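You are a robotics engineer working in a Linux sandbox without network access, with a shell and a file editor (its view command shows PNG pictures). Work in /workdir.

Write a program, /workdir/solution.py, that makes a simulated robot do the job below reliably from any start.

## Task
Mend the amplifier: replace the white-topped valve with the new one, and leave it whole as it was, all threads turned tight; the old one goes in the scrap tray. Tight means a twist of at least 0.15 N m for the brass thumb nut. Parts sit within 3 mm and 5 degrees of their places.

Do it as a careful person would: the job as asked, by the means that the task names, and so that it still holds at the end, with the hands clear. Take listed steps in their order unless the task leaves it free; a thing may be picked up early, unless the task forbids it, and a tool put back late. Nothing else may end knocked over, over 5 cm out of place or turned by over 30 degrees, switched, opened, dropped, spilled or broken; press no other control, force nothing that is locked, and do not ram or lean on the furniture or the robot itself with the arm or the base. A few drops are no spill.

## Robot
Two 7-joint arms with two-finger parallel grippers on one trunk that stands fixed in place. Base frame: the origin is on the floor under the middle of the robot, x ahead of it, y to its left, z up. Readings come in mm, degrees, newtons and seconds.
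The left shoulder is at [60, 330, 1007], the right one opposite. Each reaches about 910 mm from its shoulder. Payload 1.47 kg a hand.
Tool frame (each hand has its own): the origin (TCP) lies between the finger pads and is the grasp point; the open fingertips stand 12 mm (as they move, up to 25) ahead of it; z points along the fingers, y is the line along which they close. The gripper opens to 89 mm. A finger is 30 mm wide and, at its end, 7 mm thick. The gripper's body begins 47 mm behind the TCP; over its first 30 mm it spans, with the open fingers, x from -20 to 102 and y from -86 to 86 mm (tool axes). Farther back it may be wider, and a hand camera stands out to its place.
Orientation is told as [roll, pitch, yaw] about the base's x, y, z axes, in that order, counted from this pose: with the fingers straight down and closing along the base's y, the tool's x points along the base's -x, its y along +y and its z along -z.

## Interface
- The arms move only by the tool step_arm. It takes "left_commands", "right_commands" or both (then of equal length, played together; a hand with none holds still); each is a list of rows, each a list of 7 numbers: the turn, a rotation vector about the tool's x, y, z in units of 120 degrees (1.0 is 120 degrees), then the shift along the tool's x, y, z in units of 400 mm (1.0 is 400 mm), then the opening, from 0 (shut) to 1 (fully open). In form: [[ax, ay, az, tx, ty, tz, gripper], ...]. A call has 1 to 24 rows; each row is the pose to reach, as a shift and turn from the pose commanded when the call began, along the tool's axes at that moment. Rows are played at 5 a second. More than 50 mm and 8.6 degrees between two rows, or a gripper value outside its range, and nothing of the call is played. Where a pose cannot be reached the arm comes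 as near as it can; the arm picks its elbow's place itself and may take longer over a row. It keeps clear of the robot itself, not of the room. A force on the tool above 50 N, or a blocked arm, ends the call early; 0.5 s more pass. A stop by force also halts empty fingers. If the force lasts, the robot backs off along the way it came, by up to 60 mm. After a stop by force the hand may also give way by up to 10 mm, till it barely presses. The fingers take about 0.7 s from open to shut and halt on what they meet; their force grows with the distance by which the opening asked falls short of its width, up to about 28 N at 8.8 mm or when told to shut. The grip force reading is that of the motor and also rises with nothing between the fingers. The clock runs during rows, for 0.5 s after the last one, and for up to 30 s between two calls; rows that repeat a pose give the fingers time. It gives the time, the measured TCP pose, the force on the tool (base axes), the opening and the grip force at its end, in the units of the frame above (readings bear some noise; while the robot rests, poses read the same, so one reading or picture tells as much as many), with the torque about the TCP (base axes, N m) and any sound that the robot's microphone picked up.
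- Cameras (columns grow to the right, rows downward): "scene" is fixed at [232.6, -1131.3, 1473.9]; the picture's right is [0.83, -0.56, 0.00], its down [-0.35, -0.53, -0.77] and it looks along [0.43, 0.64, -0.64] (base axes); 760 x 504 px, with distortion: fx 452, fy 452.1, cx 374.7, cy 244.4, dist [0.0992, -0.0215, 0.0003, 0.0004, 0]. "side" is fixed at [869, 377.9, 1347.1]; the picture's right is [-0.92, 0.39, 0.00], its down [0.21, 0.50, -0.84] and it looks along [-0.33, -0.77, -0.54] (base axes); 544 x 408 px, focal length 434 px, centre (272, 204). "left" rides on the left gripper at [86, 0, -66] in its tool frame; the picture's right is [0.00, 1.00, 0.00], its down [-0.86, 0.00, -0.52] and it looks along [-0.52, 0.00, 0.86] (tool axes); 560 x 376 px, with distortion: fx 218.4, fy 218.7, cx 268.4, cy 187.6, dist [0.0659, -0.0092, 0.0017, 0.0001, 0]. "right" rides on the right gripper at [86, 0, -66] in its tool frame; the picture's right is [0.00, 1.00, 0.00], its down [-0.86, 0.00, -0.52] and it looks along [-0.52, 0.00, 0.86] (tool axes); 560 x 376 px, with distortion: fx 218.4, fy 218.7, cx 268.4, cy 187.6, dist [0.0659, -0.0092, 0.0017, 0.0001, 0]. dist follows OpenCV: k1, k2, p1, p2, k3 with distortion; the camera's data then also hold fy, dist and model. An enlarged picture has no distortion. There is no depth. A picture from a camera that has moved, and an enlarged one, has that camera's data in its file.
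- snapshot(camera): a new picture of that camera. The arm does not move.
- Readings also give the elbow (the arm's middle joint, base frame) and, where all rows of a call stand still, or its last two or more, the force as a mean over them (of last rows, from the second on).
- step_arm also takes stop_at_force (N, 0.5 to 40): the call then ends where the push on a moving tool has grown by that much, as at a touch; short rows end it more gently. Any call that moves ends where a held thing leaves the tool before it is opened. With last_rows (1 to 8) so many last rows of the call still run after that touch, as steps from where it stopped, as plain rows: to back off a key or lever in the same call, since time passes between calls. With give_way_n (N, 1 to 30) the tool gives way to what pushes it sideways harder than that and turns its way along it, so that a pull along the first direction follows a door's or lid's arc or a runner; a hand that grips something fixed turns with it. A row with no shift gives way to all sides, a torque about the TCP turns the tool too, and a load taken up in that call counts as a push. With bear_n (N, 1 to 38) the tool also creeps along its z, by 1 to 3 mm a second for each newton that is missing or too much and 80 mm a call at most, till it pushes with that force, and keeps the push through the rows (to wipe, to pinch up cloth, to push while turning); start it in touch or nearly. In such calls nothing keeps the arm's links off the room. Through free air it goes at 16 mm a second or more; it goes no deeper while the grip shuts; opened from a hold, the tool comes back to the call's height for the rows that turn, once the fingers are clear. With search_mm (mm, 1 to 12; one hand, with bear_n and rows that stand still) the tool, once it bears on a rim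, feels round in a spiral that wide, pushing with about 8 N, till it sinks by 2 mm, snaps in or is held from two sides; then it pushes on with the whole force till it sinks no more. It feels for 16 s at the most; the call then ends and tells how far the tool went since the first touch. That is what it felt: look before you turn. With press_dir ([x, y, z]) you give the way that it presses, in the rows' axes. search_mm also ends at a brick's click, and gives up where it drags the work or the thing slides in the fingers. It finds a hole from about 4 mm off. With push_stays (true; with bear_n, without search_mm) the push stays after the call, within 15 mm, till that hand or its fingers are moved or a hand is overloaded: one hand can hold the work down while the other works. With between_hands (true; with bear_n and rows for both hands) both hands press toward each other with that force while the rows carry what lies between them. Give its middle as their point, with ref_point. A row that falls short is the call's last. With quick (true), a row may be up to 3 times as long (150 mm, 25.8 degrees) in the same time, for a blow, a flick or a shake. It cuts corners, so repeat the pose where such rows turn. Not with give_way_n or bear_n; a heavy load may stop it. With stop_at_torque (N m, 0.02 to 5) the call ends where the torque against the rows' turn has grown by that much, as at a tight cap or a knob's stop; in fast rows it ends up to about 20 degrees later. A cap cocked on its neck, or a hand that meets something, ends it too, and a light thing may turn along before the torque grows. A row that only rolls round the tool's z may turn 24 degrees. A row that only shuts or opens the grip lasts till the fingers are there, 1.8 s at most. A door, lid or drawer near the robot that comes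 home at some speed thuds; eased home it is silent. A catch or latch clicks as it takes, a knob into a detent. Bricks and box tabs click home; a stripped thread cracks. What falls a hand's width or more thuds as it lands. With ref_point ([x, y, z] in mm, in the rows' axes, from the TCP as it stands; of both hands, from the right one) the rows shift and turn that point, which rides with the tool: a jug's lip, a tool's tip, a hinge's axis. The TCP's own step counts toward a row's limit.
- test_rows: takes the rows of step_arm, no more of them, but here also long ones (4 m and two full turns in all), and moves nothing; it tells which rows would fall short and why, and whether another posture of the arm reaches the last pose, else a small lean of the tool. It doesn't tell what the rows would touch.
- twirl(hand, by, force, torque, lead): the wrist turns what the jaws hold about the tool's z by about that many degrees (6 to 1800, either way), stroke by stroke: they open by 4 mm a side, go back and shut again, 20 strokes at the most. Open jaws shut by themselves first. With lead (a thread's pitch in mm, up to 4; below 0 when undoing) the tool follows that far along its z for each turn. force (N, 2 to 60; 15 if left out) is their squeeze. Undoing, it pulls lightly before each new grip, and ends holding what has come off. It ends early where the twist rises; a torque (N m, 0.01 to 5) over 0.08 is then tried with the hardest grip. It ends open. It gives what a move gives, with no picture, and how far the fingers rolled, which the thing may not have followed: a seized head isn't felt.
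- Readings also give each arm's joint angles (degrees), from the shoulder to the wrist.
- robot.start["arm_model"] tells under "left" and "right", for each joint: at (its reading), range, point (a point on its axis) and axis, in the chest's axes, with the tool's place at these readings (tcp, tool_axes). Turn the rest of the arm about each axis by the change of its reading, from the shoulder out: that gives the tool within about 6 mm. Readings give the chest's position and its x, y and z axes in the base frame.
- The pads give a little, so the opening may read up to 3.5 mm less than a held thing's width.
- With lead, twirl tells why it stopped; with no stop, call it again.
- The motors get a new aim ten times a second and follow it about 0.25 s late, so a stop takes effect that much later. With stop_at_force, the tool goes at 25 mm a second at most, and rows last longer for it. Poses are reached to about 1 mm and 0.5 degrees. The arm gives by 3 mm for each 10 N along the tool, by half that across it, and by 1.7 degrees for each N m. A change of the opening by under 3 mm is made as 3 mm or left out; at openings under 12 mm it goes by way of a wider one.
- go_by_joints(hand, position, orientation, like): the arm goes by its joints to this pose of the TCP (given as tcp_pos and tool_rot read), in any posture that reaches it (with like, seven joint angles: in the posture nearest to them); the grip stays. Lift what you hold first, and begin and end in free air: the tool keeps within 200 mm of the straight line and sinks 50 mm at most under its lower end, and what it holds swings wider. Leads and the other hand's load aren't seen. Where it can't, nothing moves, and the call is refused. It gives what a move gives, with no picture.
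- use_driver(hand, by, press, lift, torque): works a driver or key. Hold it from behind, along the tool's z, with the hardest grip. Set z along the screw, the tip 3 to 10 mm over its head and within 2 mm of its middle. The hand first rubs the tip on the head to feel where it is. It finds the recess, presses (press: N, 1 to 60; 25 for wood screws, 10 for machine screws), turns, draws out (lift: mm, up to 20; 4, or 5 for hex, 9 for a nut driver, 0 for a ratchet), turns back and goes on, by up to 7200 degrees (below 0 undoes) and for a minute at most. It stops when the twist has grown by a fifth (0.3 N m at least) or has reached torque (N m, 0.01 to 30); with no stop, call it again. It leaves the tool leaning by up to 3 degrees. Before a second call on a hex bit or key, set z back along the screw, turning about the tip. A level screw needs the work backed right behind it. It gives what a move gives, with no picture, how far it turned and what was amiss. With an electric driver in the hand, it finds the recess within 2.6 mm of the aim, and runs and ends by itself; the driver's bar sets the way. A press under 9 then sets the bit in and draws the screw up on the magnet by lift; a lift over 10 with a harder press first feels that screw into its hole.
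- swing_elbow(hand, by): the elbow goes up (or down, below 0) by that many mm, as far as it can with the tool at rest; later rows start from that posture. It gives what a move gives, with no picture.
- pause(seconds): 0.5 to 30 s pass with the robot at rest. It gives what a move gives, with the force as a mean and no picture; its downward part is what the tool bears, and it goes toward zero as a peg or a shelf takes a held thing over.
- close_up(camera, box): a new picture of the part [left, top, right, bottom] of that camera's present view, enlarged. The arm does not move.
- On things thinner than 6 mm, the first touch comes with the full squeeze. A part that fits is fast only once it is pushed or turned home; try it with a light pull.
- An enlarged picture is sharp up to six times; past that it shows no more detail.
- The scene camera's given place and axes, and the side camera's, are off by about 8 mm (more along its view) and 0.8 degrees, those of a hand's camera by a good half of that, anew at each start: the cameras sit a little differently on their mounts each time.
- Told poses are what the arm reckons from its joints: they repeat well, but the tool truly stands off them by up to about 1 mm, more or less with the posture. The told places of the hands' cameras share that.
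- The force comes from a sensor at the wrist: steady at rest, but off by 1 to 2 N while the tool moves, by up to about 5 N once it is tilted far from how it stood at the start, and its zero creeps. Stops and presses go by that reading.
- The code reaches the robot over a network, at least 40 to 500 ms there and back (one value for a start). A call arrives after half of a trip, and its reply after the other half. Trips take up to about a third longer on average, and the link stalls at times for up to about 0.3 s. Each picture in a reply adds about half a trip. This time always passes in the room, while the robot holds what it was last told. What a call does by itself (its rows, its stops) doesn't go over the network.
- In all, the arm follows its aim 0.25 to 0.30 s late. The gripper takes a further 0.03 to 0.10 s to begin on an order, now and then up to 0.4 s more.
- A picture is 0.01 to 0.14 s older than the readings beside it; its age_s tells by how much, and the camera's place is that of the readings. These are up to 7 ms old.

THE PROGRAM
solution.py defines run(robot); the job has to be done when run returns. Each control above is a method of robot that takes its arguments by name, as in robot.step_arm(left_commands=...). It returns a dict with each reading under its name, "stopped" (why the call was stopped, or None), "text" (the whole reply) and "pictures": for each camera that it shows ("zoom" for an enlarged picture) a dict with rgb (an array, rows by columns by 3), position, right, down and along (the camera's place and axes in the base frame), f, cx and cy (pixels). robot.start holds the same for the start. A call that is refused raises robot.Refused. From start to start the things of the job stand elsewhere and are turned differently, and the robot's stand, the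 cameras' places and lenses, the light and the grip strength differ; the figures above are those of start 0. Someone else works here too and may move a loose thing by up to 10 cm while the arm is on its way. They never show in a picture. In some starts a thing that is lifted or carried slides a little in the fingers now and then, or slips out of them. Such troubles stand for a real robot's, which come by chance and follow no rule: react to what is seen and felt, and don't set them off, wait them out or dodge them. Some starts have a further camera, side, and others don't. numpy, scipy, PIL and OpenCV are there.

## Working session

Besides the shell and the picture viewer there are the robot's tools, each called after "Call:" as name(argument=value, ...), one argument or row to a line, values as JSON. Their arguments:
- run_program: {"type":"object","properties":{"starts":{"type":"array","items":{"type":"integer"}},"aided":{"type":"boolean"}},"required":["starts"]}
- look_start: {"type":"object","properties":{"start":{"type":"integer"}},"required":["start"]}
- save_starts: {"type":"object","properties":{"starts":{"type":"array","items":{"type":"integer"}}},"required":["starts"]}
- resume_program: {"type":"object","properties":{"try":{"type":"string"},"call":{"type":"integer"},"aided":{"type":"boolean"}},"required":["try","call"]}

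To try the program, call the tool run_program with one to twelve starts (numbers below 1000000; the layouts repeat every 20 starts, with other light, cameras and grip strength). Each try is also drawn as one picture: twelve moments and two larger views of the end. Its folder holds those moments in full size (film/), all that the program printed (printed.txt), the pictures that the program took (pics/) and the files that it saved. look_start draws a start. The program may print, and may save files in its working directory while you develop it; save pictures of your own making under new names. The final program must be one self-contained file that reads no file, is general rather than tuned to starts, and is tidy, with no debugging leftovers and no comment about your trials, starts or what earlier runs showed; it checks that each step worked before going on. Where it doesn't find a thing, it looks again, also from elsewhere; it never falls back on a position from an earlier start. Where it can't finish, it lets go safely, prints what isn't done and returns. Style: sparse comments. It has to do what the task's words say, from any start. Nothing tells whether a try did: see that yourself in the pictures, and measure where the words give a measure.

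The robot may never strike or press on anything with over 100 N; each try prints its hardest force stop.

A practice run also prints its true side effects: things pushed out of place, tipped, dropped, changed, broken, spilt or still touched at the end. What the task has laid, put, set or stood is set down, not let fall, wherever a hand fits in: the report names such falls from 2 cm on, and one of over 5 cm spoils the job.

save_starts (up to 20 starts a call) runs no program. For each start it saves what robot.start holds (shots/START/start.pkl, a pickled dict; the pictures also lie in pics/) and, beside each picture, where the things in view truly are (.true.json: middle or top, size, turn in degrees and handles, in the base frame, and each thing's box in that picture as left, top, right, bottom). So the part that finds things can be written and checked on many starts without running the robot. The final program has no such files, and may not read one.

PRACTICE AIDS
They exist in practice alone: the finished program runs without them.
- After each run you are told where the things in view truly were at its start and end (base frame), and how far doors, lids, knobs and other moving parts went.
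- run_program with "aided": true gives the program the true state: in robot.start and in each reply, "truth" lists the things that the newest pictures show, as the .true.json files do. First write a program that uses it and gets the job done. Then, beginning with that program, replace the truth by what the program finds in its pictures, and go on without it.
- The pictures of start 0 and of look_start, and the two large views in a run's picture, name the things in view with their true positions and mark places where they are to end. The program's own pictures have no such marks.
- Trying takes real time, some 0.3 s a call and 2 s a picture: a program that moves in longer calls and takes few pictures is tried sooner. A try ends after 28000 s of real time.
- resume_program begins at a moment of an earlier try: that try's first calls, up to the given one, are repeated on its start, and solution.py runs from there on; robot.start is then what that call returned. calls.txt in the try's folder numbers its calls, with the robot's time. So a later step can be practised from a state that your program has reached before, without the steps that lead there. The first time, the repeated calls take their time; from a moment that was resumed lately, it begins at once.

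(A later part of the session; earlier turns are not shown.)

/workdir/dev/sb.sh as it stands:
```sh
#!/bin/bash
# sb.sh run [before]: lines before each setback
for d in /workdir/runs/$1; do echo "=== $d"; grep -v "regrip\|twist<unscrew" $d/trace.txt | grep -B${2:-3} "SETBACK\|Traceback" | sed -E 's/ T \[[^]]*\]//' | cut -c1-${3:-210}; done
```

View /workdir/runs/043_start130/film.png

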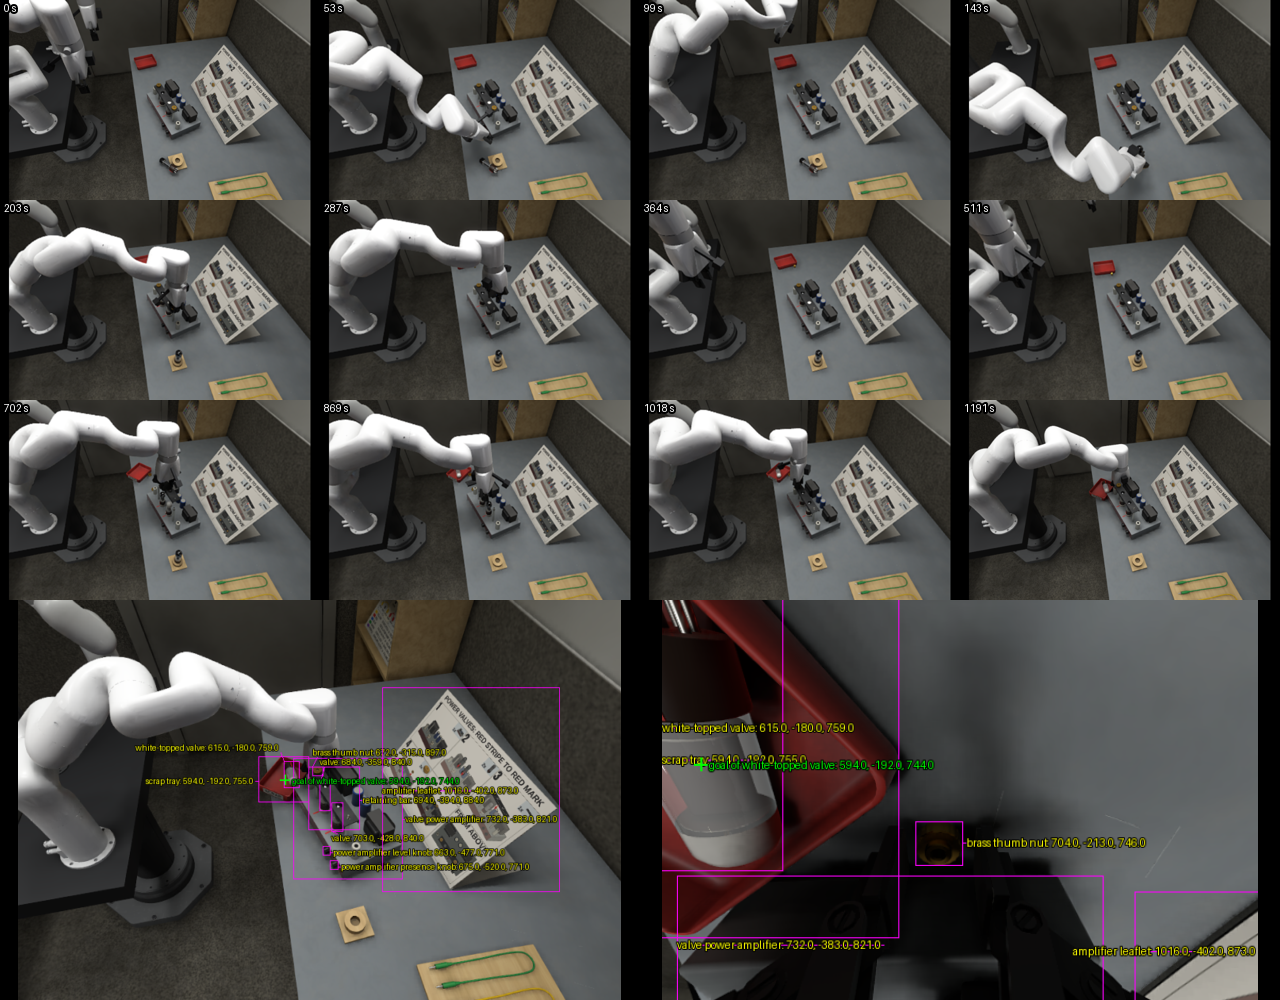

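```bash
cd /workdir && sed -n 92,224p runs/043_start130/trace.txt | sed -E 's/ T \[[^]]*\]//' | cut -c1-215
```

```text
90 237 step_ r twist<regrip<undo<unscrew [715.6 -473.3 920.9] [0.2 -0.1 19.6] F [-0.9 0.1 -0.5] o 34.0  
91 238 step_ r set_jaws<regrip<undo<unscrew [715.6 -472.6 920.9] [0.3 -0.2 19.7] F [-1.8 2.2 0.1] o 23.2  
92 242 step_ r twist<undo<unscrew [715.3 -472.3 921.8] [0.1 0.1 -44.1] F [-0.1 3.3 0.0] o 23.2  
93 244 step_ r undo<unscrew [715.4 -472.3 921.8] [0.2 0.2 -43.9] F [-0.5 1.8 -0.1] o 23.2 {'_force': 4} stopped in row 3 (right hand): force
94 245 step_ r twist<regrip<undo<unscrew [716.1 -473.8 922.2] [-0.2 -0.1 -44.5] F [-0.8 0.4 -0.3] o 34.0  
95 249 step_ r twist<regrip<undo<unscrew [716.3 -473.4 921.7] [0.1 0.1 19.3] F [-0.8 0.1 -0.3] o 34.0  
96 251 step_ r set_jaws<regrip<undo<unscrew [716.4 -472.2 922.1] [0.2 0.1 19.6] F [-1.9 2.4 0.2] o 23.6  
97 255 step_ r twist<undo<unscrew [716.0 -473.1 922.7] [0.0 -0.2 -44.7] F [-0.7 1.7 -0.3] o 23.6  
98 257 step_ r undo<unscrew [716.3 -473.1 930.4] [0.0 -0.3 -44.7] F [-1.2 0.5 -0.4] o 23.6 {'_force': 4} 
99 259 step_ r lift<unscrew [716.4 -473.3 944.9] [-0.3 0.1 -44.7] F [-0.8 0.1 -0.5] o 23.6 {'_force': 22} 
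# route first nut 6.9 ('right', 'lean 0', array([ 0.,  0., 27.]), 'goal', array([660., -60., 740.]), 'tilt 0') 0.1s
100 261 step_ r glide<travel<carry<lay [716.4 -474.0 980.3] [-0.3 0.0 -44.7] F [-0.2 0.0 -1.0] o 23.6  
101 264 go_by r travel<carry<lay<store<unscrew [668.7 -75.3 885.3] [-0.4 -0.2 -86.8] F [-1.0 2.1 0.2] o 0.0  heard: thud | stopped (right hand): the held thing left the tool
# SETBACK the first nut slipped out of the fingers
102 266 step_ r set_jaws<recover [669.9 -77.8 885.7] [-0.3 -0.3 -86.9] F [-0.7 0.3 -0.4] o 34.0  
103 268 step_ r glide<recover [670.1 -77.8 916.6] [-0.3 -0.3 -86.9] F [-0.6 0.3 -0.1] o 34.0 {'_force': 25} 
104 273 go_by r travel<<genexpr><face<glances<recognise<find [760.2 -387.6 965.3] [3.7 11.2 146.9] F [-0.8 -0.2 -0.6] o 34.0  
105 274 step_ r glide<travel<<genexpr><face<glances<recognis [760.4 -387.3 932.3] [3.5 11.5 147.0] F [-0.5 -0.2 0.2] o 34.0  
# fit amplifier reach 7 sup 0.84 moved [0. 0. 0.] err [0.4 0.7 0. ] yaw -74.2/-75.0 tilt 0.0/0 0.3s
107 278 step_ r glide<travel<<genexpr><face<glances [760.5 -387.4 967.3] [3.5 11.4 147.0] F [-0.9 -0.1 0.2] o 34.0  
108 282 go_by r travel<<genexpr><face<glances<perched [697.0 -497.0 979.2] [15.8 17.2 -75.5] F [0.0 0.7 0.2] o 34.0  
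110 287 go_by r travel<<genexpr><face<glances<perched [714.9 -463.5 984.4] [4.9 1.6 -140.6] F [-0.4 0.1 -0.2] o 34.0  
# perched first nut 1 False err [-33.5 -86.4  -4.5] yaw -176.8/101.0 tilt 0.0/90 1.8s
112 290 go_by r travel<<genexpr><face<lookouts<search [721.8 -198.8 930.4] [5.3 29.5 -148.4] F [0.4 0.0 0.4] o 34.0  
113 293 go_by r travel<<genexpr><face<lookouts<search [569.3 -108.8 913.8] [-5.5 50.8 -171.0] F [1.2 1.1 1.1] o 34.0  
115 298 go_by r travel<<genexpr><face<glances<recognise<sear [694.2 -14.1 830.1] [14.5 4.3 -17.7] F [-0.4 0.4 0.3] o 34.0  
# fit first nut reach 14 sup 0.79 moved [-7.7  1.8 11.7] err [0.  0.3 0.7] yaw 90.0/101.0 tilt 90.0/90 2.8s
# fit first nut reach 3 sup 0.79 moved [-0.  0.  0.] err [0.  0.3 0.7] yaw 90.0/101.0 tilt 90.0/90 0.3s
# route first nut 33.5 ('left', 'lean 90', array([-18.,   0.,   0.]), 'goal', array([660., -60., 759.]), 'tilt 52') 0.4s
117 306 go_by r travel<park<switch<use<take [600.7 -324.0 1067.9] [0.1 8.1 -110.6] F [-0.2 -0.1 0.2] o 34.0  
118 309 go_by r travel<park<switch<use<take [315.9 -466.2 1156.8] [-0.3 0.2 152.0] F [-0.6 -0.2 -0.4] o 34.0  
119 310 step_ l set_jaws<calibrate<use<take<pick<store [316.0 466.4 1157.0] [-0.1 0.0 -152.0] F [0.2 0.1 -0.1] o 88.8  
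120 313 go_by l travel<<genexpr><face<calibrate [742.3 278.3 1118.2] [-12.3 37.1 169.9] F [1.1 -0.2 0.1] o 88.8  
121 315 go_by l travel<<genexpr><face<calibrate [795.1 -6.1 1046.1] [-16.5 54.0 141.4] F [1.4 0.6 0.4] o 88.8  
122 317 go_by l travel<<genexpr><face<calibrate [648.5 -283.9 941.7] [-18.4 69.4 108.5] F [1.1 1.1 0.2] o 88.8  
124 321 go_by l travel<<genexpr><face<calibrate<use [669.8 -305.6 977.5] [-10.3 60.4 115.7] F [1.2 0.7 0.1] o 88.8  
125 322 step_ l glide<travel<<genexpr><face<calibrate [669.9 -305.8 942.5] [-10.4 60.4 115.7] F [0.9 0.6 0.1] o 88.8  
127 326 step_ l glide<arch<travel<<genexpr><face<calibrate [676.3 -303.9 945.0] [25.5 54.8 161.2] F [1.2 0.7 0.1] o 88.8  
129 329 go_by l travel<<genexpr><face<calibrate<use [658.1 -288.7 948.2] [63.0 48.9 -153.0] F [1.4 1.1 0.0] o 88.8  
130 331 step_ l glide<travel<<genexpr><face<calibrate [658.6 -288.1 913.7] [63.0 48.9 -153.0] F [1.0 1.2 0.1] o 88.8  
# cal left [ 0.26 -2.22  5.26] [ 0.26  0.02 -0.01] err [0.4 0.7 0. ] yaw -74.2/-75.0 tilt 0.0/0 11.6s
132 343 step_ l glide<travel<take<pick<store [658.3 -288.3 983.3] [62.9 48.9 -153.1] F [1.2 1.3 -0.2] o 88.8  
133 346 go_by l travel<take<pick<store<unscrew [646.9 59.4 814.4] [0.2 -0.1 -163.6] F [0.2 0.0 -0.3] o 88.8  
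134 347 step_ l glide<travel<take<pick<store<unscrew [695.9 9.8 813.9] [0.0 -0.2 -163.7] F [0.3 0.2 -0.4] o 88.8  
135 349 step_ l set_jaws<take<pick<store<unscrew [696.3 9.9 814.5] [0.1 -0.1 -163.6] F [0.4 0.3 -0.4] o 34.4  
# fit first nut reach 7 sup 0.82 moved [0.5 0.8 0. ] err [0.7 0.4 0.7] yaw 90.0/101.0 tilt 90.0/90 0.4s
137 352 step_ l glide<take<pick<store<unscrew [696.5 9.7 809.7] [0.1 -0.1 -168.9] F [0.5 0.0 -0.1] o 34.4  
138 354 step_ l glide<take<pick<store<unscrew [696.7 10.4 794.1] [0.0 -0.1 -168.9] F [0.5 0.5 0.7] o 34.4 {'_force': 6} stopped in row 1 (left hand): force
# SETBACK the fingers met something beside the first nut
139 356 step_ l set_jaws<recover [696.7 10.4 794.0] [0.1 -0.1 -168.9] F [0.4 0.4 -0.3] o 46.4  
140 358 step_ l glide<recover [696.5 10.3 823.6] [0.1 -0.1 -168.9] F [0.4 0.3 -0.4] o 46.4 {'_force': 25} 
141 361 go_by l travel<park<switch<use<glances [611.0 336.4 1080.7] [-0.4 0.0 -160.4] F [0.6 0.1 -0.2] o 46.4  
142 364 go_by l travel<park<switch<use<glances [317.0 466.1 1156.7] [0.1 -0.1 -152.2] F [0.3 0.1 -0.4] o 46.4  
143 367 go_by r travel<<genexpr><face<glances<recognise [555.4 -481.7 1123.5] [3.1 4.9 148.6] F [-0.5 0.4 -0.5] o 34.0  
144 370 go_by r travel<<genexpr><face<glances<recognise [760.1 -388.7 966.7] [3.5 11.6 146.8] F [-0.8 0.2 0.2] o 34.0  
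145 372 step_ r glide<travel<<genexpr><face<glances<recognis [761.7 -386.5 930.7] [3.6 11.5 146.8] F [-0.7 -0.2 -0.2] o 34.0  
# fit amplifier reach 7 sup 0.80 moved [0. 0. 0.] err [0.4 0.7 0. ] yaw -74.2/-75.0 tilt 0.0/0 0.4s
147 375 step_ r glide<travel<<genexpr><face<glances [761.1 -386.5 965.9] [3.5 11.6 146.8] F [-0.5 -0.3 -0.2] o 34.0  
148 380 go_by r travel<<genexpr><face<glances<perched [697.5 -497.0 979.1] [16.0 17.5 -75.5] F [-0.1 0.6 0.2] o 34.0  
150 385 go_by r travel<<genexpr><face<glances<perched [715.0 -463.8 984.5] [5.1 1.6 -140.9] F [-0.2 0.1 -0.2] o 34.0  
# perched first nut 1 False err [0.7 0.4 0.7] yaw 90.0/101.0 tilt 90.0/90 2.1s
152 388 go_by r travel<park<switch<lookouts<search<find [315.6 -466.2 1156.7] [-0.3 0.3 152.0] F [-0.4 0.2 0.0] o 34.0  
153 393 go_by l travel<<genexpr><face<lookouts<search [552.4 325.8 1093.7] [6.9 14.3 119.9] F [0.5 0.1 -0.4] o 46.4  
154 395 go_by l travel<<genexpr><face<lookouts<search [662.9 68.7 931.6] [-20.4 22.5 33.9] F [0.5 0.4 -0.2] o 46.4  
156 400 step_ l glide<arch<travel<<genexpr><face<glances [697.9 29.4 830.4] [-14.4 4.5 19.2] F [0.4 0.2 -0.4] o 46.4  
# fit first nut reach 14 sup 0.84 moved [-11.    1.6  11.7] err [0.5 1.5 0.7] yaw 90.0/101.0 tilt 90.0/90 2.6s
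# fit first nut reach 3 sup 0.84 moved [-0.  0.  0.] err [0.5 1.5 0.7] yaw 90.0/101.0 tilt 90.0/90 0.3s
# route first nut 30.4 ('left', 'lean 90', array([-18.,   0.,   0.]), 'goal', array([660., -60., 759.]), 'tilt 52') 0.4s
158 410 go_by l travel<take<pick<store<unscrew [696.4 10.6 849.3] [0.2 0.0 -164.9] F [0.4 0.0 -0.1] o 46.4  
159 412 step_ l glide<travel<take<pick<store<unscrew [696.2 10.4 814.8] [0.2 0.0 -165.0] F [0.3 0.1 0.4] o 46.4  
160 413 step_ l set_jaws<take<pick<store<unscrew [696.1 10.4 814.3] [0.2 0.0 -164.9] F [0.3 0.2 0.1] o 34.4  
# fit first nut reach 7 sup 0.84 moved [-0.1 -0.4  0. ] err [0.6 0.6 0.7] yaw 90.0/101.0 tilt 90.0/90 0.2s
162 416 step_ l glide<take<pick<store<unscrew [696.3 10.6 809.2] [0.2 0.0 -169.4] F [0.4 0.2 -0.2] o 34.4  
163 418 step_ l glide<take<pick<store<unscrew [696.4 10.3 793.9] [0.1 0.1 -169.4] F [0.1 0.3 0.5] o 34.4 {'_force': 6} stopped in row 1 (left hand): force
# SETBACK the fingers met something beside the first nut
164 420 step_ l set_jaws<recover [696.3 10.3 793.9] [0.1 0.0 -169.4] F [0.2 -0.1 -0.4] o 46.4  
165 422 step_ l glide<recover [696.3 10.0 823.9] [0.2 0.0 -169.4] F [0.4 0.1 -0.1] o 46.4 {'_force': 25} 
166 424 go_by l travel<park<switch<use<glances [610.4 338.5 1080.9] [0.6 0.1 -160.8] F [0.1 0.2 -0.3] o 46.4  
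167 427 go_by l travel<park<switch<use<glances [316.0 466.3 1156.5] [0.1 -0.1 -151.9] F [0.5 0.2 -0.3] o 46.4  
168 430 go_by r travel<<genexpr><face<glances<recognise [554.4 -483.2 1125.6] [3.4 5.4 148.7] F [-0.6 -0.1 0.0] o 34.0  
169 432 go_by r travel<<genexpr><face<glances<recognise [760.3 -388.6 965.9] [3.8 11.2 147.0] F [-0.9 0.1 0.1] o 34.0  
170 435 step_ r glide<travel<<genexpr><face<glances<recognis [761.6 -386.4 931.7] [3.6 11.3 147.0] F [-0.7 -0.1 0.3] o 34.0  
# fit amplifier reach 7 sup 0.81 moved [0. 0. 0.] err [0.4 0.7 0. ] yaw -74.2/-75.0 tilt 0.0/0 0.4s
172 441 go_by r travel<<genexpr><face<glances<perched [697.6 -497.2 1014.3] [16.0 17.2 -75.7] F [-0.1 0.7 0.0] o 34.0  
173 443 step_ r glide<travel<<genexpr><face<glances<perched [697.0 -496.8 979.9] [16.0 17.2 -75.7] F [0.0 0.1 0.4] o 34.0  
175 447 go_by r travel<<genexpr><face<glances<perched [715.1 -463.7 984.8] [5.1 1.3 -140.8] F [-0.8 0.0 0.3] o 34.0  
# perched first nut 1 False err [0.6 0.6 0.7] yaw 90.0/101.0 tilt 90.0/90 1.9s
177 451 go_by r travel<park<switch<lookouts<search<find [315.5 -466.4 1157.0] [-0.2 0.3 152.1] F [-0.9 0.0 -0.2] o 34.0  
178 456 go_by l travel<<genexpr><face<lookouts<search [552.6 325.7 1094.0] [6.9 14.1 120.3] F [0.5 0.1 -0.3] o 46.4  
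179 458 go_by l travel<<genexpr><face<lookouts<search [662.9 69.2 931.4] [-20.5 22.6 34.0] F [0.4 0.3 -0.1] o 46.4  
181 462 step_ l glide<arch<travel<<genexpr><face<glances [694.5 30.9 830.0] [-14.6 4.7 19.0] F [0.5 0.1 -0.2] o 46.4  
# fit first nut reach 14 sup 0.83 moved [-8.   1.4 11.7] err [0.4 1.5 0.7] yaw 126.0/101.0 tilt 90.0/90 2.5s
# fit first nut reach 3 sup 0.83 moved [-0.  0.  0.] err [0.4 1.5 0.7] yaw 126.0/101.0 tilt 90.0/90 0.2s
# route first nut 30.4 ('left', 'lean 90', array([-18.,   0.,   0.]), 'goal', array([660., -60., 759.]), 'tilt 52') 0.3s
183 471 go_by l travel<take<pick<store<unscrew [696.2 10.8 849.7] [-0.1 0.2 -165.1] F [0.3 0.2 -0.3] o 46.4  
184 474 step_ l glide<travel<take<pick<store<unscrew [696.8 10.4 814.7] [-0.1 0.1 -165.1] F [0.3 0.2 -0.2] o 46.4  
185 475 step_ l set_jaws<take<pick<store<unscrew [696.8 10.5 814.3] [-0.1 0.1 -165.1] F [0.2 0.0 -0.2] o 34.4  
# fit first nut reach 7 sup 0.83 moved [ 0.3 -0.4  0. ] err [0.8 0.6 0.7] yaw 126.0/101.0 tilt 90.0/90 0.3s
187 478 step_ l glide<take<pick<store<unscrew [696.9 10.4 809.1] [-0.1 0.1 -168.6] F [0.1 0.3 -0.4] o 34.4  
188 481 step_ l glide<take<pick<store<unscrew [696.1 10.6 769.4] [-0.1 0.1 -168.6] F [0.2 0.1 -0.4] o 34.4 {'_force': 6} 
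189 487 step_ l set_jaws<take<pick<store<unscrew [696.1 10.6 769.6] [-0.2 0.1 -169.2] F [0.3 -0.1 -0.1] o 26.8  
190 490 step_ l lift<pick<store<unscrew [696.6 10.2 814.5] [0.0 0.2 -169.1] F [0.1 0.0 -1.4] o 26.8 {'_force': 22} 
191 492 step_ l glide<arch<travel<carry<lay [649.5 -60.9 823.2] [-0.6 37.8 179.5] F [1.7 0.6 5.4] o 26.8  
192 494 step_ l glide<travel<carry<lay<store [650.3 -60.7 820.6] [-0.3 38.1 179.6] F [3.6 0.1 6.4] o 26.8  
# held first nut err [-0.3  2.3  0.7] yaw 89.8/129.0 tilt 52.0/52
193 496 step_ l glide<lay<store<unscrew [648.3 -59.6 785.8] [-0.6 37.8 179.4] F [3.0 0.7 4.4] o 26.0 {'_force': 8} 
194 498 step_ l lay<store<unscrew [647.3 -60.2 772.3] [-0.4 37.8 179.5] F [1.0 0.0 0.2] o 26.0 {'_force': 3} stopped in row 6 (left hand): force
195 500 step_ l set_jaws<let_go<lay<store<unscrew [646.5 -59.4 772.0] [-0.3 38.1 179.7] F [0.9 0.2 0.0] o 34.0  
196 502 step_ l glide<let_go<lay<store<unscrew [618.8 -59.3 807.6] [-0.3 38.1 179.7] F [1.0 0.4 -0.2] o 34.0  
# let go ('first nut', 'err [-11.    2.   -4.5] yaw 90.0/91.0 tilt 0.0/90')
# fit first nut reach 20 sup 0.79 moved [ 3.5 -1.2 11.7] err [-1.   0.9  0.7] yaw 90.0/91.0 tilt 90.0/90 2.5s
# route first nut 18.6 ('right', 'lean 90', array([-18.,  -0.,  16.]), 'goal', array([660., -60., 749.]), 'tilt 35') 1.2s
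198 511 go_by l travel<park<switch<use<take [609.4 344.2 1008.4] [-5.8 17.2 -154.8] F [0.4 0.1 -0.2] o 34.0  
199 514 go_by l travel<park<switch<use<take [316.1 466.3 1156.6] [-0.2 0.0 -151.9] F [0.0 0.0 -0.4] o 34.0  
200 517 go_by r travel<take<pick<store<unscrew [577.7 -351.3 1073.4] [0.0 0.3 166.8] F [-0.8 0.2 0.0] o 34.0  
201 519 go_by r travel<take<pick<store<unscrew [679.6 -60.6 850.2] [0.1 0.1 -178.6] F [-0.9 0.1 0.5] o 34.0  
202 521 step_ r glide<travel<take<pick<store<unscrew [679.4 -60.6 813.2] [0.0 0.1 -178.7] F [-0.8 0.3 0.3] o 34.0  
203 522 step_ r set_jaws<take<pick<store<unscrew [679.5 -60.8 813.2] [0.0 0.1 -178.7] F [-0.7 0.2 0.2] o 34.0  
# fit first nut reach 7 sup 0.87 moved [ 0.6 -0.6  0. ] err [-0.3  0.4  0.7] yaw 90.0/91.0 tilt 90.0/90 0.2s
205 525 step_ r glide<take<pick<store<unscrew [680.8 -61.6 809.7] [0.0 0.1 -178.7] F [-1.1 0.2 0.2] o 34.0  
206 528 step_ r glide<take<pick<store<unscrew [680.4 -61.4 769.2] [0.0 0.1 -178.7] F [-1.2 0.0 0.0] o 34.0 {'_force': 6} 
207 534 step_ r set_jaws<take<pick<store<unscrew [680.5 -61.4 769.3] [-0.2 0.1 -178.7] F [-1.3 0.2 0.4] o 26.8  
208 537 step_ r lift<pick<store<unscrew [680.9 -62.0 814.0] [0.0 0.2 -178.7] F [-1.0 0.2 -1.3] o 26.4 {'_force': 22} 
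209 539 step_ r glide<travel<carry<lay [680.7 -62.3 884.2] [0.0 0.2 -178.7] F [-1.0 0.1 -0.9] o 26.4  
210 542 go_by r travel<carry<lay<store [773.0 -119.5 828.9] [8.1 32.1 -161.2] F [0.7 0.2 1.1] o 26.8  
211 545 go_by r travel<carry<lay<store [657.1 -63.7 818.3] [0.0 55.3 -134.6] F [1.2 1.2 -0.8] o 26.8  
# held first nut err [-1.7  0.6  0.2] yaw 135.2/148.0 tilt 34.8/42
212 547 step_ r glide<lay<store<unscrew [655.8 -64.3 788.9] [0.0 55.0 -134.7] F [1.5 1.6 1.6] o 26.8 {'_force': 8} 
213 550 step_ r lay<store<unscrew [656.0 -63.7 772.0] [0.1 55.2 -134.6] F [1.2 1.0 0.8] o 26.4 {'_force': 3} stopped in row 7 (right hand): force
214 552 step_ r set_jaws<let_go<lay<store<unscrew [655.8 -63.7 771.2] [0.1 55.2 -134.6] F [1.0 0.6 0.6] o 34.0  
215 554 step_ r glide<let_go<lay<store<unscrew [629.9 -90.1 796.7] [0.1 55.2 -134.6] F [1.1 0.9 0.5] o 34.0  
# let go ('first nut', 'err [1.  4.  0.5] yaw 90.0/136.0 tilt 0.0/0')
# fit first nut reach 20 sup 0.96 moved [-2.4 -4.   0. ] err [-1.4 -0.   0.5] yaw 90.0/136.0 tilt 0.0/0 0.1s
```

```bash
cd /workdir && sed -n '299,335p;468,545p' runs/043_start130/trace.txt | sed -E 's/ T \[[^]]*\]//' | cut -c1-215; cat /tmp/m_shift_?.txt | grep -v " ok " | cut -c1-250;  cat /tmp/m_shift_?.txt | wc -l
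```

```text
# ===== put the old valve in the scrap tray
# route old valve 6.9 ('right', 'lean 10', array([-2., -0., 34.]), 'goal', array([657.,  59., 775.]), 'tilt 62') 0.2s
282 718 step_ r glide<travel<take<pick<fetch [720.5 -119.5 881.0] [0.1 -0.1 -165.1] F [-0.7 -0.1 0.0] o 58.4  
283 721 go_by r travel<take<pick<fetch<scrap [701.3 -419.2 989.4] [-0.1 9.8 105.7] F [-0.5 -0.4 -0.3] o 58.4  
284 723 step_ r glide<travel<take<pick<fetch<scrap [700.6 -418.0 917.6] [0.0 9.8 105.9] F [-0.6 -0.2 -0.1] o 58.4  
285 724 step_ r set_jaws<take<pick<fetch<scrap [700.6 -418.0 917.8] [0.0 9.8 105.9] F [-0.6 -0.3 -0.1] o 43.2  
# fit old valve reach 7 sup 0.83 moved [-0.1  0.6  0. ] err [ 0.6  0.8 -0. ] yaw 15.8/-75.0 tilt 0.2/0 0.1s
287 727 step_ r glide<take<pick<fetch<scrap [701.8 -419.2 912.5] [0.0 9.8 105.9] F [-0.5 -0.3 -0.2] o 43.2  
288 730 step_ r glide<take<pick<fetch<scrap [702.6 -425.6 874.4] [0.0 9.8 105.9] F [-0.4 0.1 -0.3] o 43.2 {'_force': 6} 
289 732 step_ r set_jaws<take<pick<fetch<scrap [702.6 -425.4 874.8] [0.0 9.8 105.9] F [-0.9 -0.3 0.3] o 28.8  
290 735 step_ r lift<pick<fetch<scrap [703.2 -425.3 919.4] [0.0 9.8 105.9] F [-0.5 -0.3 -0.3] o 28.8 {'_force': 22} heard: pop
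291 738 step_ r glide<travel<overlook<aim_at<scrap [703.3 -425.3 1080.1] [0.0 9.8 105.9] F [-0.9 0.3 -0.9] o 28.8  
# REFUSED go_by_joints it found no way there; nothing moved
293 740 go_by r travel<overlook<aim_at<scrap [733.0 -337.4 1020.1] [19.6 14.8 157.7] F [-0.3 -0.2 -0.3] o 28.8  
294 742 go_by r travel<overlook<aim_at<scrap [742.8 -219.6 966.1] [37.8 -2.0 -149.9] F [-0.3 -0.6 -0.4] o 28.4  
295 745 go_by r travel<overlook<aim_at<scrap [628.9 69.4 837.4] [-0.2 -52.3 -20.8] F [0.8 -0.3 0.0] o 28.4  
# fit scrap tray reach 7 sup 0.08 moved [-3.8 -8.6  0. ] err [50.1 90.8  0. ] yaw -178.1/-45.0 tilt 0.0/0 0.3s
297 751 step_ r glide<arch<travel<<genexpr><face<glances [611.1 35.7 886.1] [1.7 3.0 -135.7] F [-0.9 0.2 -0.3] o 28.4  
# fit scrap tray reach 7 sup 0.06 moved [-7.9  3.2  0. ] err [ 46.1 102.7   0. ] yaw -165.9/-45.0 tilt 0.0/0 0.4s
299 755 step_ r glide<arch<travel<<genexpr><face<glances [636.9 19.4 885.8] [1.7 3.3 -95.7] F [-0.6 0.3 -0.7] o 28.4  
# fit scrap tray reach 7 sup 0.04 moved [ 1.7 -6.5  0. ] err [55.6 92.9  0. ] yaw -175.8/-45.0 tilt 0.0/0 0.3s
301 759 step_ r glide<arch<travel<<genexpr><face<lookouts [602.0 -44.2 935.0] [19.9 19.1 -70.7] F [-0.2 0.5 -0.9] o 28.4  
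303 764 go_by r travel<<genexpr><face<glances<recognise<sear [538.2 -44.1 885.6] [1.9 3.2 -159.9] F [-0.8 0.1 -0.1] o 28.4  
# fit scrap tray reach 3 sup 0.86 moved [-0. -0.  0.] err [-0.4  0.6  0. ] yaw -134.4/-45.0 tilt 0.0/0 0.2s
# SETBACK the scrap tray was not in its place
# route old valve 6.7 ('right', 'lean 10', array([-2., -0., 35.]), 'goal', array([586., -29., 775.]), 'tilt 62') 0.2s
305 770 step_ r glide<arch<travel<overlook<aim_at<scrap [586.0 -59.2 837.5] [-0.3 -52.2 90.7] F [0.4 1.4 -0.2] o 28.4  
# fit scrap tray reach 7 sup 0.66 moved [-1.5 -4.7  0. ] err [-1.9 -4.1  0. ] yaw -134.2/-45.0 tilt 0.0/0 0.4s
307 773 step_ r glide<arch<travel<carry<aim_at [584.6 -63.8 838.4] [-0.4 -52.1 90.7] F [0.6 1.7 -0.6] o 28.4  
# held old valve err [-0.5 -0.1  3.2] yaw 0.7/-111.0 tilt 62.0/56
# held old valve err [-0.5 -0.1  3.2] yaw 0.7/-111.0 tilt 62.0/56
308 775 step_ r glide<lay<scrap [584.7 -63.7 808.7] [-0.4 -52.1 90.7] F [0.4 1.8 -0.2] o 28.4 {'_force': 8} 
309 777 step_ r lay<scrap [584.8 -63.2 797.9] [-0.4 -52.2 90.8] F [0.7 1.5 0.1] o 28.4 {'_force': 3} stopped in row 5 (right hand): force
310 779 step_ r set_jaws<let_go<lay<scrap [584.7 -63.2 797.8] [-0.4 -52.2 90.8] F [0.6 1.5 -0.1] o 43.2  
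311 781 step_ r glide<let_go<lay<scrap [584.7 -99.6 825.6] [-0.5 -52.2 90.8] F [0.7 1.8 0.3] o 43.2  
# let go ('old valve', 'err [-1.4 -9.8  0.3] yaw -179.2/173.0 tilt 91.3/91')
# fit old valve reach 20 sup 0.78 moved [0.8 6.2 0.1] err [-0.6 -3.6  0.4] yaw -179.2/173.0 tilt 91.3/91 0.7s
# ===== tighten the nuts
# wrench right lean 0 4.0 300.0 0.3s
# route first nut inf None 0.0s
# route first nut 21.0 ('right', 'lean 8', array([ 6., -0., 31.]), 'goal', array([ 660., -200.,  740.]), 'tilt 0') 0.3s
424 1048 step_ r glide<travel<take<pick<relay [671.8 -314.2 997.4] [0.1 0.0 175.1] F [-0.2 0.0 -0.4] o 34.0  
425 1050 go_by r travel<take<pick<relay<fetch<screw_on [656.7 -64.1 850.0] [-0.2 7.9 -120.2] F [-1.1 0.1 -0.4] o 34.0  
426 1052 step_ r glide<travel<take<pick<relay<fetch [657.8 -64.9 815.4] [-0.1 7.8 -120.2] F [-0.8 -0.2 -0.2] o 34.0  
427 1053 step_ r set_jaws<take<pick<relay<fetch<screw_on<fast [657.8 -65.0 815.3] [-0.1 7.8 -120.2] F [-0.7 -0.1 -0.3] o 34.0  
# fit first nut reach 7 sup 0.93 moved [0.9 0.3 0. ] err [-0.5  0.2  0.5] yaw 150.0/136.0 tilt 0.0/0 0.1s
# SETBACK the first nut needs another grip
429 1056 step_ r set_jaws<recover [657.8 -65.0 815.3] [-0.1 7.8 -120.2] F [-0.6 -0.2 -0.4] o 46.0  
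430 1058 step_ r glide<recover [656.1 -68.6 845.2] [-0.1 7.8 -120.2] F [-0.8 0.1 -0.3] o 46.0 {'_force': 25} 
# wrench right lean 0 4.0 300.0 0.3s
# route first nut inf None 0.0s
# route first nut 19.4 ('right', 'lean 0', array([ 9., -0., 26.]), 'goal', array([ 660., -200.,  740.]), 'tilt 0') 0.4s
431 1064 go_by r travel<take<pick<relay<fetch<screw_on [664.8 -70.4 846.2] [-0.2 0.0 135.0] F [-0.6 0.0 -0.3] o 46.0  
432 1065 step_ r glide<travel<take<pick<relay<fetch [664.2 -70.2 811.3] [-0.2 0.0 135.1] F [-0.4 -0.1 -0.3] o 46.0  
433 1067 step_ r set_jaws<take<pick<relay<fetch<screw_on<fast [664.4 -70.2 811.4] [-0.2 0.0 135.1] F [-0.5 -0.2 -0.3] o 34.0  
# fit first nut reach 7 sup 0.85 moved [0.1 0.4 0. ] err [-0.4  0.6  0.5] yaw 45.0/136.0 tilt 0.0/0 0.1s
# SETBACK the first nut needs another grip
435 1069 step_ r set_jaws<recover [664.4 -70.2 811.4] [-0.2 0.0 135.1] F [-0.6 -0.2 -0.3] o 46.0  
436 1072 step_ r glide<recover [665.0 -70.0 841.9] [-0.2 0.0 135.1] F [-0.6 -0.2 -0.7] o 46.0 {'_force': 25} 
# wrench right lean 0 4.0 300.0 0.3s
# route first nut inf None 0.0s
# route first nut 21.1 ('right', 'lean 8', array([ 6., -0., 31.]), 'goal', array([ 660., -200.,  740.]), 'tilt 0') 0.3s
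437 1076 go_by r travel<take<pick<relay<fetch<screw_on [658.0 -63.3 850.4] [-0.1 8.0 -135.0] F [-0.4 0.2 -0.4] o 46.0  
438 1078 step_ r glide<travel<take<pick<relay<fetch [658.4 -64.0 815.1] [-0.1 7.9 -135.0] F [-0.4 0.1 -0.5] o 46.0  
439 1080 step_ r set_jaws<take<pick<relay<fetch<screw_on<fast [658.6 -64.0 815.4] [-0.1 8.0 -135.0] F [-0.4 0.1 -0.5] o 34.0  
# fit first nut reach 7 sup 0.93 moved [-0.3 -0.3  0. ] err [-0.7  0.3  0.5] yaw 135.0/136.0 tilt 0.0/0 0.1s
441 1082 step_ r glide<take<pick<relay<fetch<screw_on [658.7 -63.7 810.1] [-0.1 8.0 -135.0] F [-0.6 0.0 -0.5] o 34.0  
442 1085 step_ r glide<take<pick<relay<fetch<screw_on [662.7 -59.7 771.0] [-0.1 8.0 -135.0] F [-0.6 -0.2 -0.6] o 34.0 {'_force': 6} 
443 1091 step_ r set_jaws<take<pick<relay<fetch<screw_on<fast [662.6 -59.8 771.1] [0.0 8.0 -135.0] F [-0.5 -0.2 -0.4] o 25.6  
444 1094 step_ r lift<pick<relay<fetch<screw_on<fasten [662.2 -59.7 814.9] [0.1 8.0 -135.0] F [-0.5 -0.3 -2.1] o 25.6 {'_force': 22} 
445 1097 step_ r glide<arch<travel<carry<lay [657.9 -191.8 816.8] [0.0 8.2 -90.3] F [-3.8 2.7 -1.6] o 30.8  
446 1098 step_ r glide<travel<carry<lay<relay [660.0 -193.6 816.8] [0.0 8.2 -90.3] F [-3.7 3.4 -1.0] o 30.8  
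# SETBACK the first nut slipped out of the fingers
447 1100 step_ r set_jaws<recover [660.2 -193.9 817.0] [-0.2 8.2 -90.4] F [-0.9 -0.1 -0.6] o 43.2  
448 1103 step_ r glide<recover [662.1 -201.3 846.3] [-0.2 8.2 -90.0] F [-0.5 0.0 -0.3] o 43.2 {'_force': 25} 
449 1106 go_by r travel<<genexpr><face<lookouts<search<find [556.3 -215.2 914.0] [-5.5 50.5 178.6] F [1.3 0.1 -0.1] o 43.2  
451 1110 go_by r travel<<genexpr><face<glances<recognise [624.8 -99.8 854.1] [-21.7 13.9 145.0] F [0.2 -0.2 -0.7] o 43.2  
452 1113 go_by r travel<<genexpr><face<glances<recognise [684.1 -181.5 837.5] [-8.4 24.5 96.6] F [-0.6 -0.9 -0.2] o 43.2  
453 1115 step_ r glide<travel<<genexpr><face<glances<recognis [684.0 -181.4 802.2] [-8.4 24.6 96.7] F [-0.5 -0.8 0.1] o 43.2  
# fit first nut reach 14 sup 0.75 moved [ 6.1 -0.6  0. ] err [0.1 0.  0.5] yaw -90.0/-10.0 tilt 0.0/180 13.0s
# fit first nut reach 3 sup 0.76 moved [-0. -0.  0.] err [0.1 0.  0.5] yaw -90.0/-10.0 tilt 0.0/180 0.1s
# wrench right lean 0 4.0 300.0 0.4s
# route first nut 8.8 ('right', 'lean 0', array([ 0., -0., 26.]), 'goal', array([ 716., -473.,  896.]), 'tilt 0') 0.1s
455 1135 go_by r travel<take<pick<fetch<screw_on<fasten [703.8 -143.0 811.3] [0.0 0.0 -75.0] F [-0.5 -0.5 -0.5] o 43.2  
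456 1136 step_ r glide<travel<take<pick<fetch<screw_on [704.0 -213.0 811.2] [0.0 0.0 -75.1] F [-0.6 -0.3 -0.4] o 43.2  
457 1138 step_ r set_jaws<take<pick<fetch<screw_on<fasten<<la [703.7 -213.1 811.2] [0.0 0.0 -75.1] F [-0.7 -0.1 -0.3] o 34.0  
# fit first nut reach 7 sup 0.68 moved [-0.4  1.6  0. ] err [-0.3  1.6  0.5] yaw -165.0/-10.0 tilt 0.0/180 0.2s
459 1140 step_ r glide<take<pick<fetch<screw_on<fasten [703.8 -211.1 806.0] [0.0 0.0 -75.1] F [-0.3 -0.3 -0.2] o 34.0  
460 1143 step_ r glide<take<pick<fetch<screw_on<fasten [704.1 -211.0 773.8] [0.1 -0.1 -75.1] F [-1.0 -0.3 0.0] o 34.0 {'_force': 6} stopped in row 2 (right hand): force
# SETBACK the fingers met something beside the first nut
461 1145 step_ r set_jaws<recover [704.1 -210.9 773.8] [0.1 0.0 -75.1] F [-0.8 -0.3 -0.5] o 46.0  
462 1147 step_ r glide<recover [703.8 -210.9 804.2] [0.1 0.0 -75.1] F [-0.6 -0.3 -0.5] o 46.0 {'_force': 25} 
463 1150 step_ r glide<travel<<genexpr><face<lookouts [703.3 -140.9 803.8] [0.0 -0.1 -75.1] F [-0.7 -0.3 -0.5] o 46.0  
464 1153 go_by r travel<<genexpr><face<lookouts<search<find [599.1 -223.5 913.6] [-5.3 50.8 177.1] F [1.1 -0.6 -0.3] o 46.0  
466 1157 go_by r travel<<genexpr><face<glances<recognise [641.2 -102.9 845.8] [-20.2 14.8 144.7] F [0.1 -0.2 -0.6] o 46.0  
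467 1160 go_by r travel<<genexpr><face<glances<recognise [683.3 -178.4 835.2] [-10.5 27.2 95.4] F [-0.5 -0.6 -0.4] o 46.0  
468 1162 step_ r glide<travel<<genexpr><face<glances<recognis [683.1 -178.8 800.3] [-10.5 27.2 95.5] F [-0.3 -1.0 -0.3] o 46.0  
# fit first nut reach 14 sup 0.77 moved [ 4.1 -0.5  0. ] err [-0.2  0.2  0.5] yaw -90.0/-10.0 tilt 0.0/180 11.9s
# fit first nut reach 3 sup 0.77 moved [ 0. -0.  0.] err [-0.2  0.2  0.5] yaw -90.0/-10.0 tilt 0.0/180 0.1s
# wrench right lean 0 4.0 300.0 0.3s
# route first nut 8.7 ('right', 'lean 0', array([ 0., -0., 26.]), 'goal', array([ 716., -473.,  896.]), 'tilt 0') 0.0s
470 1176 step_ r glide<travel<take<pick<fetch [682.9 -178.9 834.9] [-10.5 27.2 95.5] F [-0.5 -1.3 -0.7] o 46.0  
471 1182 go_by r travel<take<pick<fetch<screw_on<fasten [703.6 -142.6 810.7] [0.1 0.1 -75.1] F [-1.1 -0.2 -0.6] o 46.0  
472 1184 step_ r glide<travel<take<pick<fetch<screw_on [703.9 -213.1 812.3] [0.2 0.1 -75.2] F [-0.3 -0.2 -0.6] o 46.0  
473 1185 step_ r set_jaws<take<pick<fetch<screw_on<fasten<<la [703.9 -212.9 812.1] [0.1 0.1 -75.2] F [-0.5 0.1 -0.7] o 34.0  
# fit first nut reach 7 sup 0.70 moved [0.1 1.6 0. ] err [-0.1  1.8  0.5] yaw -165.0/-10.0 tilt 0.0/180 0.1s
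475 1188 step_ r glide<take<pick<fetch<screw_on<fasten [704.1 -210.8 806.7] [0.1 0.1 -75.2] F [-0.6 -0.6 -0.7] o 34.0  
476 1190 step_ r glide<take<pick<fetch<screw_on<fasten [704.9 -211.0 773.6] [0.4 -0.2 -75.4] F [-0.1 -0.2 -0.2] o 34.0 {'_force': 6} stopped in row 2 (right hand): force
# SETBACK the fingers met something beside the first nut
shift 110 L10 FAILED stand the new valve in its holder 204 514s unreach@cal<find<need ['DRAG new valve True 55', 'DRAG new valve True 80', 'DRAG new valve True 0', 'DRAG new valve True 0', 'DRAG new valve True 0', 'DRAG new valve True 0', 'DRAG new v
shift 149 L9 FAILED put the old valve in the scrap tray 187 129s nR90 nR45 fR0 sR0 bR0  {'no hand can bring the old valve where it belongs': 5}
shift 153 L13 FAILED tighten the nuts 275 134s nR130 nR65 fR0 sR0 bR0 oL30 nR0 bR0  {'no hand can bring the second nut where it belongs': 5, 'no hand can bring the first nut where it belongs': 5}
41
```

```bash
cd /workdir && dev/sb.sh "043_start12[8]" 8; dev/sb.sh "043_start136" 8; cat dev/t_show.py
```

```text
=== /workdir/runs/043_start128
249 519 go_by r travel<take<pick<fetch<screw_on<fasten [531.6 70.1 811.0] [0.1 0.2 -29.9] F [0.1 0.3 0.0] o 58.4  
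250 521 step_ r glide<travel<take<pick<fetch<screw_on [581.5 20.7 811.5] [0.0 0.1 -30.1] F [0.0 0.2 -0.1] o 58.4  
251 522 step_ r set_jaws<take<pick<fetch<screw_on<fasten<<la [581.3 20.8 811.5] [0.0 0.1 -30.1] F [-0.1 -0.1 0.2] o 34.3  
# fit second nut reach 7 sup 0.91 moved [-0.1  0.3  0. ] err [ 1.2 -0.3  0.5] yaw -120.0/47.0 tilt 0.0/0 0.1s
253 524 step_ r glide<take<pick<fetch<screw_on<fasten [581.6 20.8 806.5] [0.0 0.1 -30.1] F [0.0 -0.2 -0.2] o 34.3  
254 526 step_ r glide<take<pick<fetch<screw_on<fasten [581.5 20.6 766.0] [0.0 0.1 -30.1] F [0.0 0.2 -0.1] o 34.3 {'_force': 6} 
255 528 step_ r set_jaws<take<pick<fetch<screw_on<fasten<<la [581.5 20.6 766.1] [0.0 0.1 -30.1] F [0.2 0.0 -0.4] o 0.0  
256 529 step_ r set_jaws<take<pick<fetch<screw_on<fasten<<la [581.5 20.6 766.2] [0.0 0.1 -30.1] F [-0.1 0.2 0.0] o 34.0  
# SETBACK the fingers missed the second nut
=== /workdir/runs/043_start136
254 507 step_ l glide<arch<travel<take<pick<fetch [739.9 380.8 949.3] [-0.1 0.0 -105.1] F [-0.2 -0.5 -0.3] o 58.5  
255 509 step_ l glide<arch<travel<take<pick<fetch [739.6 381.6 811.4] [-0.2 0.0 -105.1] F [0.1 -0.4 -0.5] o 58.5  
256 510 step_ l set_jaws<take<pick<fetch<screw_on<fasten<<la [739.7 381.6 811.6] [-0.2 0.0 -105.1] F [0.1 -0.4 -0.4] o 34.5  
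# fit second nut reach 7 sup 0.99 moved [-0.1 -0.1  0. ] err [ 1.1 -0.5  0.5] yaw 165.0/46.0 tilt 0.0/0 0.1s
258 511 step_ l glide<take<pick<fetch<screw_on<fasten [740.4 379.5 807.5] [-0.1 0.0 -105.1] F [-0.2 -0.3 -0.2] o 34.5  
259 514 step_ l glide<take<pick<fetch<screw_on<fasten [741.4 381.1 766.0] [-0.2 0.0 -105.1] F [-0.1 -0.3 -0.7] o 34.5 {'_force': 6} 
260 515 step_ l set_jaws<take<pick<fetch<screw_on<fasten<<la [741.4 381.1 766.0] [-0.2 0.0 -105.1] F [-0.1 -0.1 -0.7] o 0.0  
261 516 step_ l set_jaws<take<pick<fetch<screw_on<fasten<<la [741.4 381.1 766.0] [-0.2 0.0 -105.1] F [0.2 -0.1 -0.4] o 34.0  
# SETBACK the fingers missed the second nut
import sys; sys.path.insert(0,'dev')
from logs import *; import lib as L; from lib import *
# usage: t_show.py cols run:n ...
K={'amplifier':Amplifier,'scrap tray':Tray,'valve holder':Holder,'bar':Bar,'first nut':Nut,'second nut':Nut,'socket':Socket}
ims=[]; cache={}
for a in sys.argv[2:]:
    run,n=a.split(':'); V=cache.setdefault(run,None) or full(run,L); cache[run]=V
    v=[v for v in V if v.n>=int(n)][0]; v0=v.rgb
    for f in v.fits[-3:]:
        v.rgb=v0; im=draw(v,L,K.get(f['thing'],Valve)('a').outline,f['pose'],1)
        m=(im!=v0).any(-1); out=v0.copy() if f is v.fits[-3:][0] else out; out[m]=im[m]
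    ims.append(cv2.putText((out if v.fits else v0).copy(),'%s:%d'%(run[4:],v.n),(5,20),0,.6,(255,255,0),2))
sheet(ims,int(sys.argv[1]))
```

```bash
cd /workdir && cat /tmp/m_shift_?.txt | cut -c1-170 | grep "{\|DRAG\|FAIL"; cat /tmp/m_shift_?.txt | wc -l; python dev/t_show.py 2 043_start130:204 043_start130:441 043_start130:454 043_start130:458 2>&1 | tail -3
```

```text
shift 110 L10 FAILED stand the new valve in its holder 204 514s unreach@cal<find<need ['DRAG new valve True 55', 'DRAG new valve True 80', 'DRAG new valve True 0', 'DRAG 
shift 149 L9 FAILED put the old valve in the scrap tray 187 129s nR90 nR45 fR0 sR0 bR0  {'no hand can bring the old valve where it belongs': 5}
shift 153 L13 FAILED tighten the nuts 275 134s nR130 nR65 fR0 sR0 bR0 oL30 nR0 bR0  {'no hand can bring the second nut where it belongs': 5, 'no hand can bring the first 
43
```

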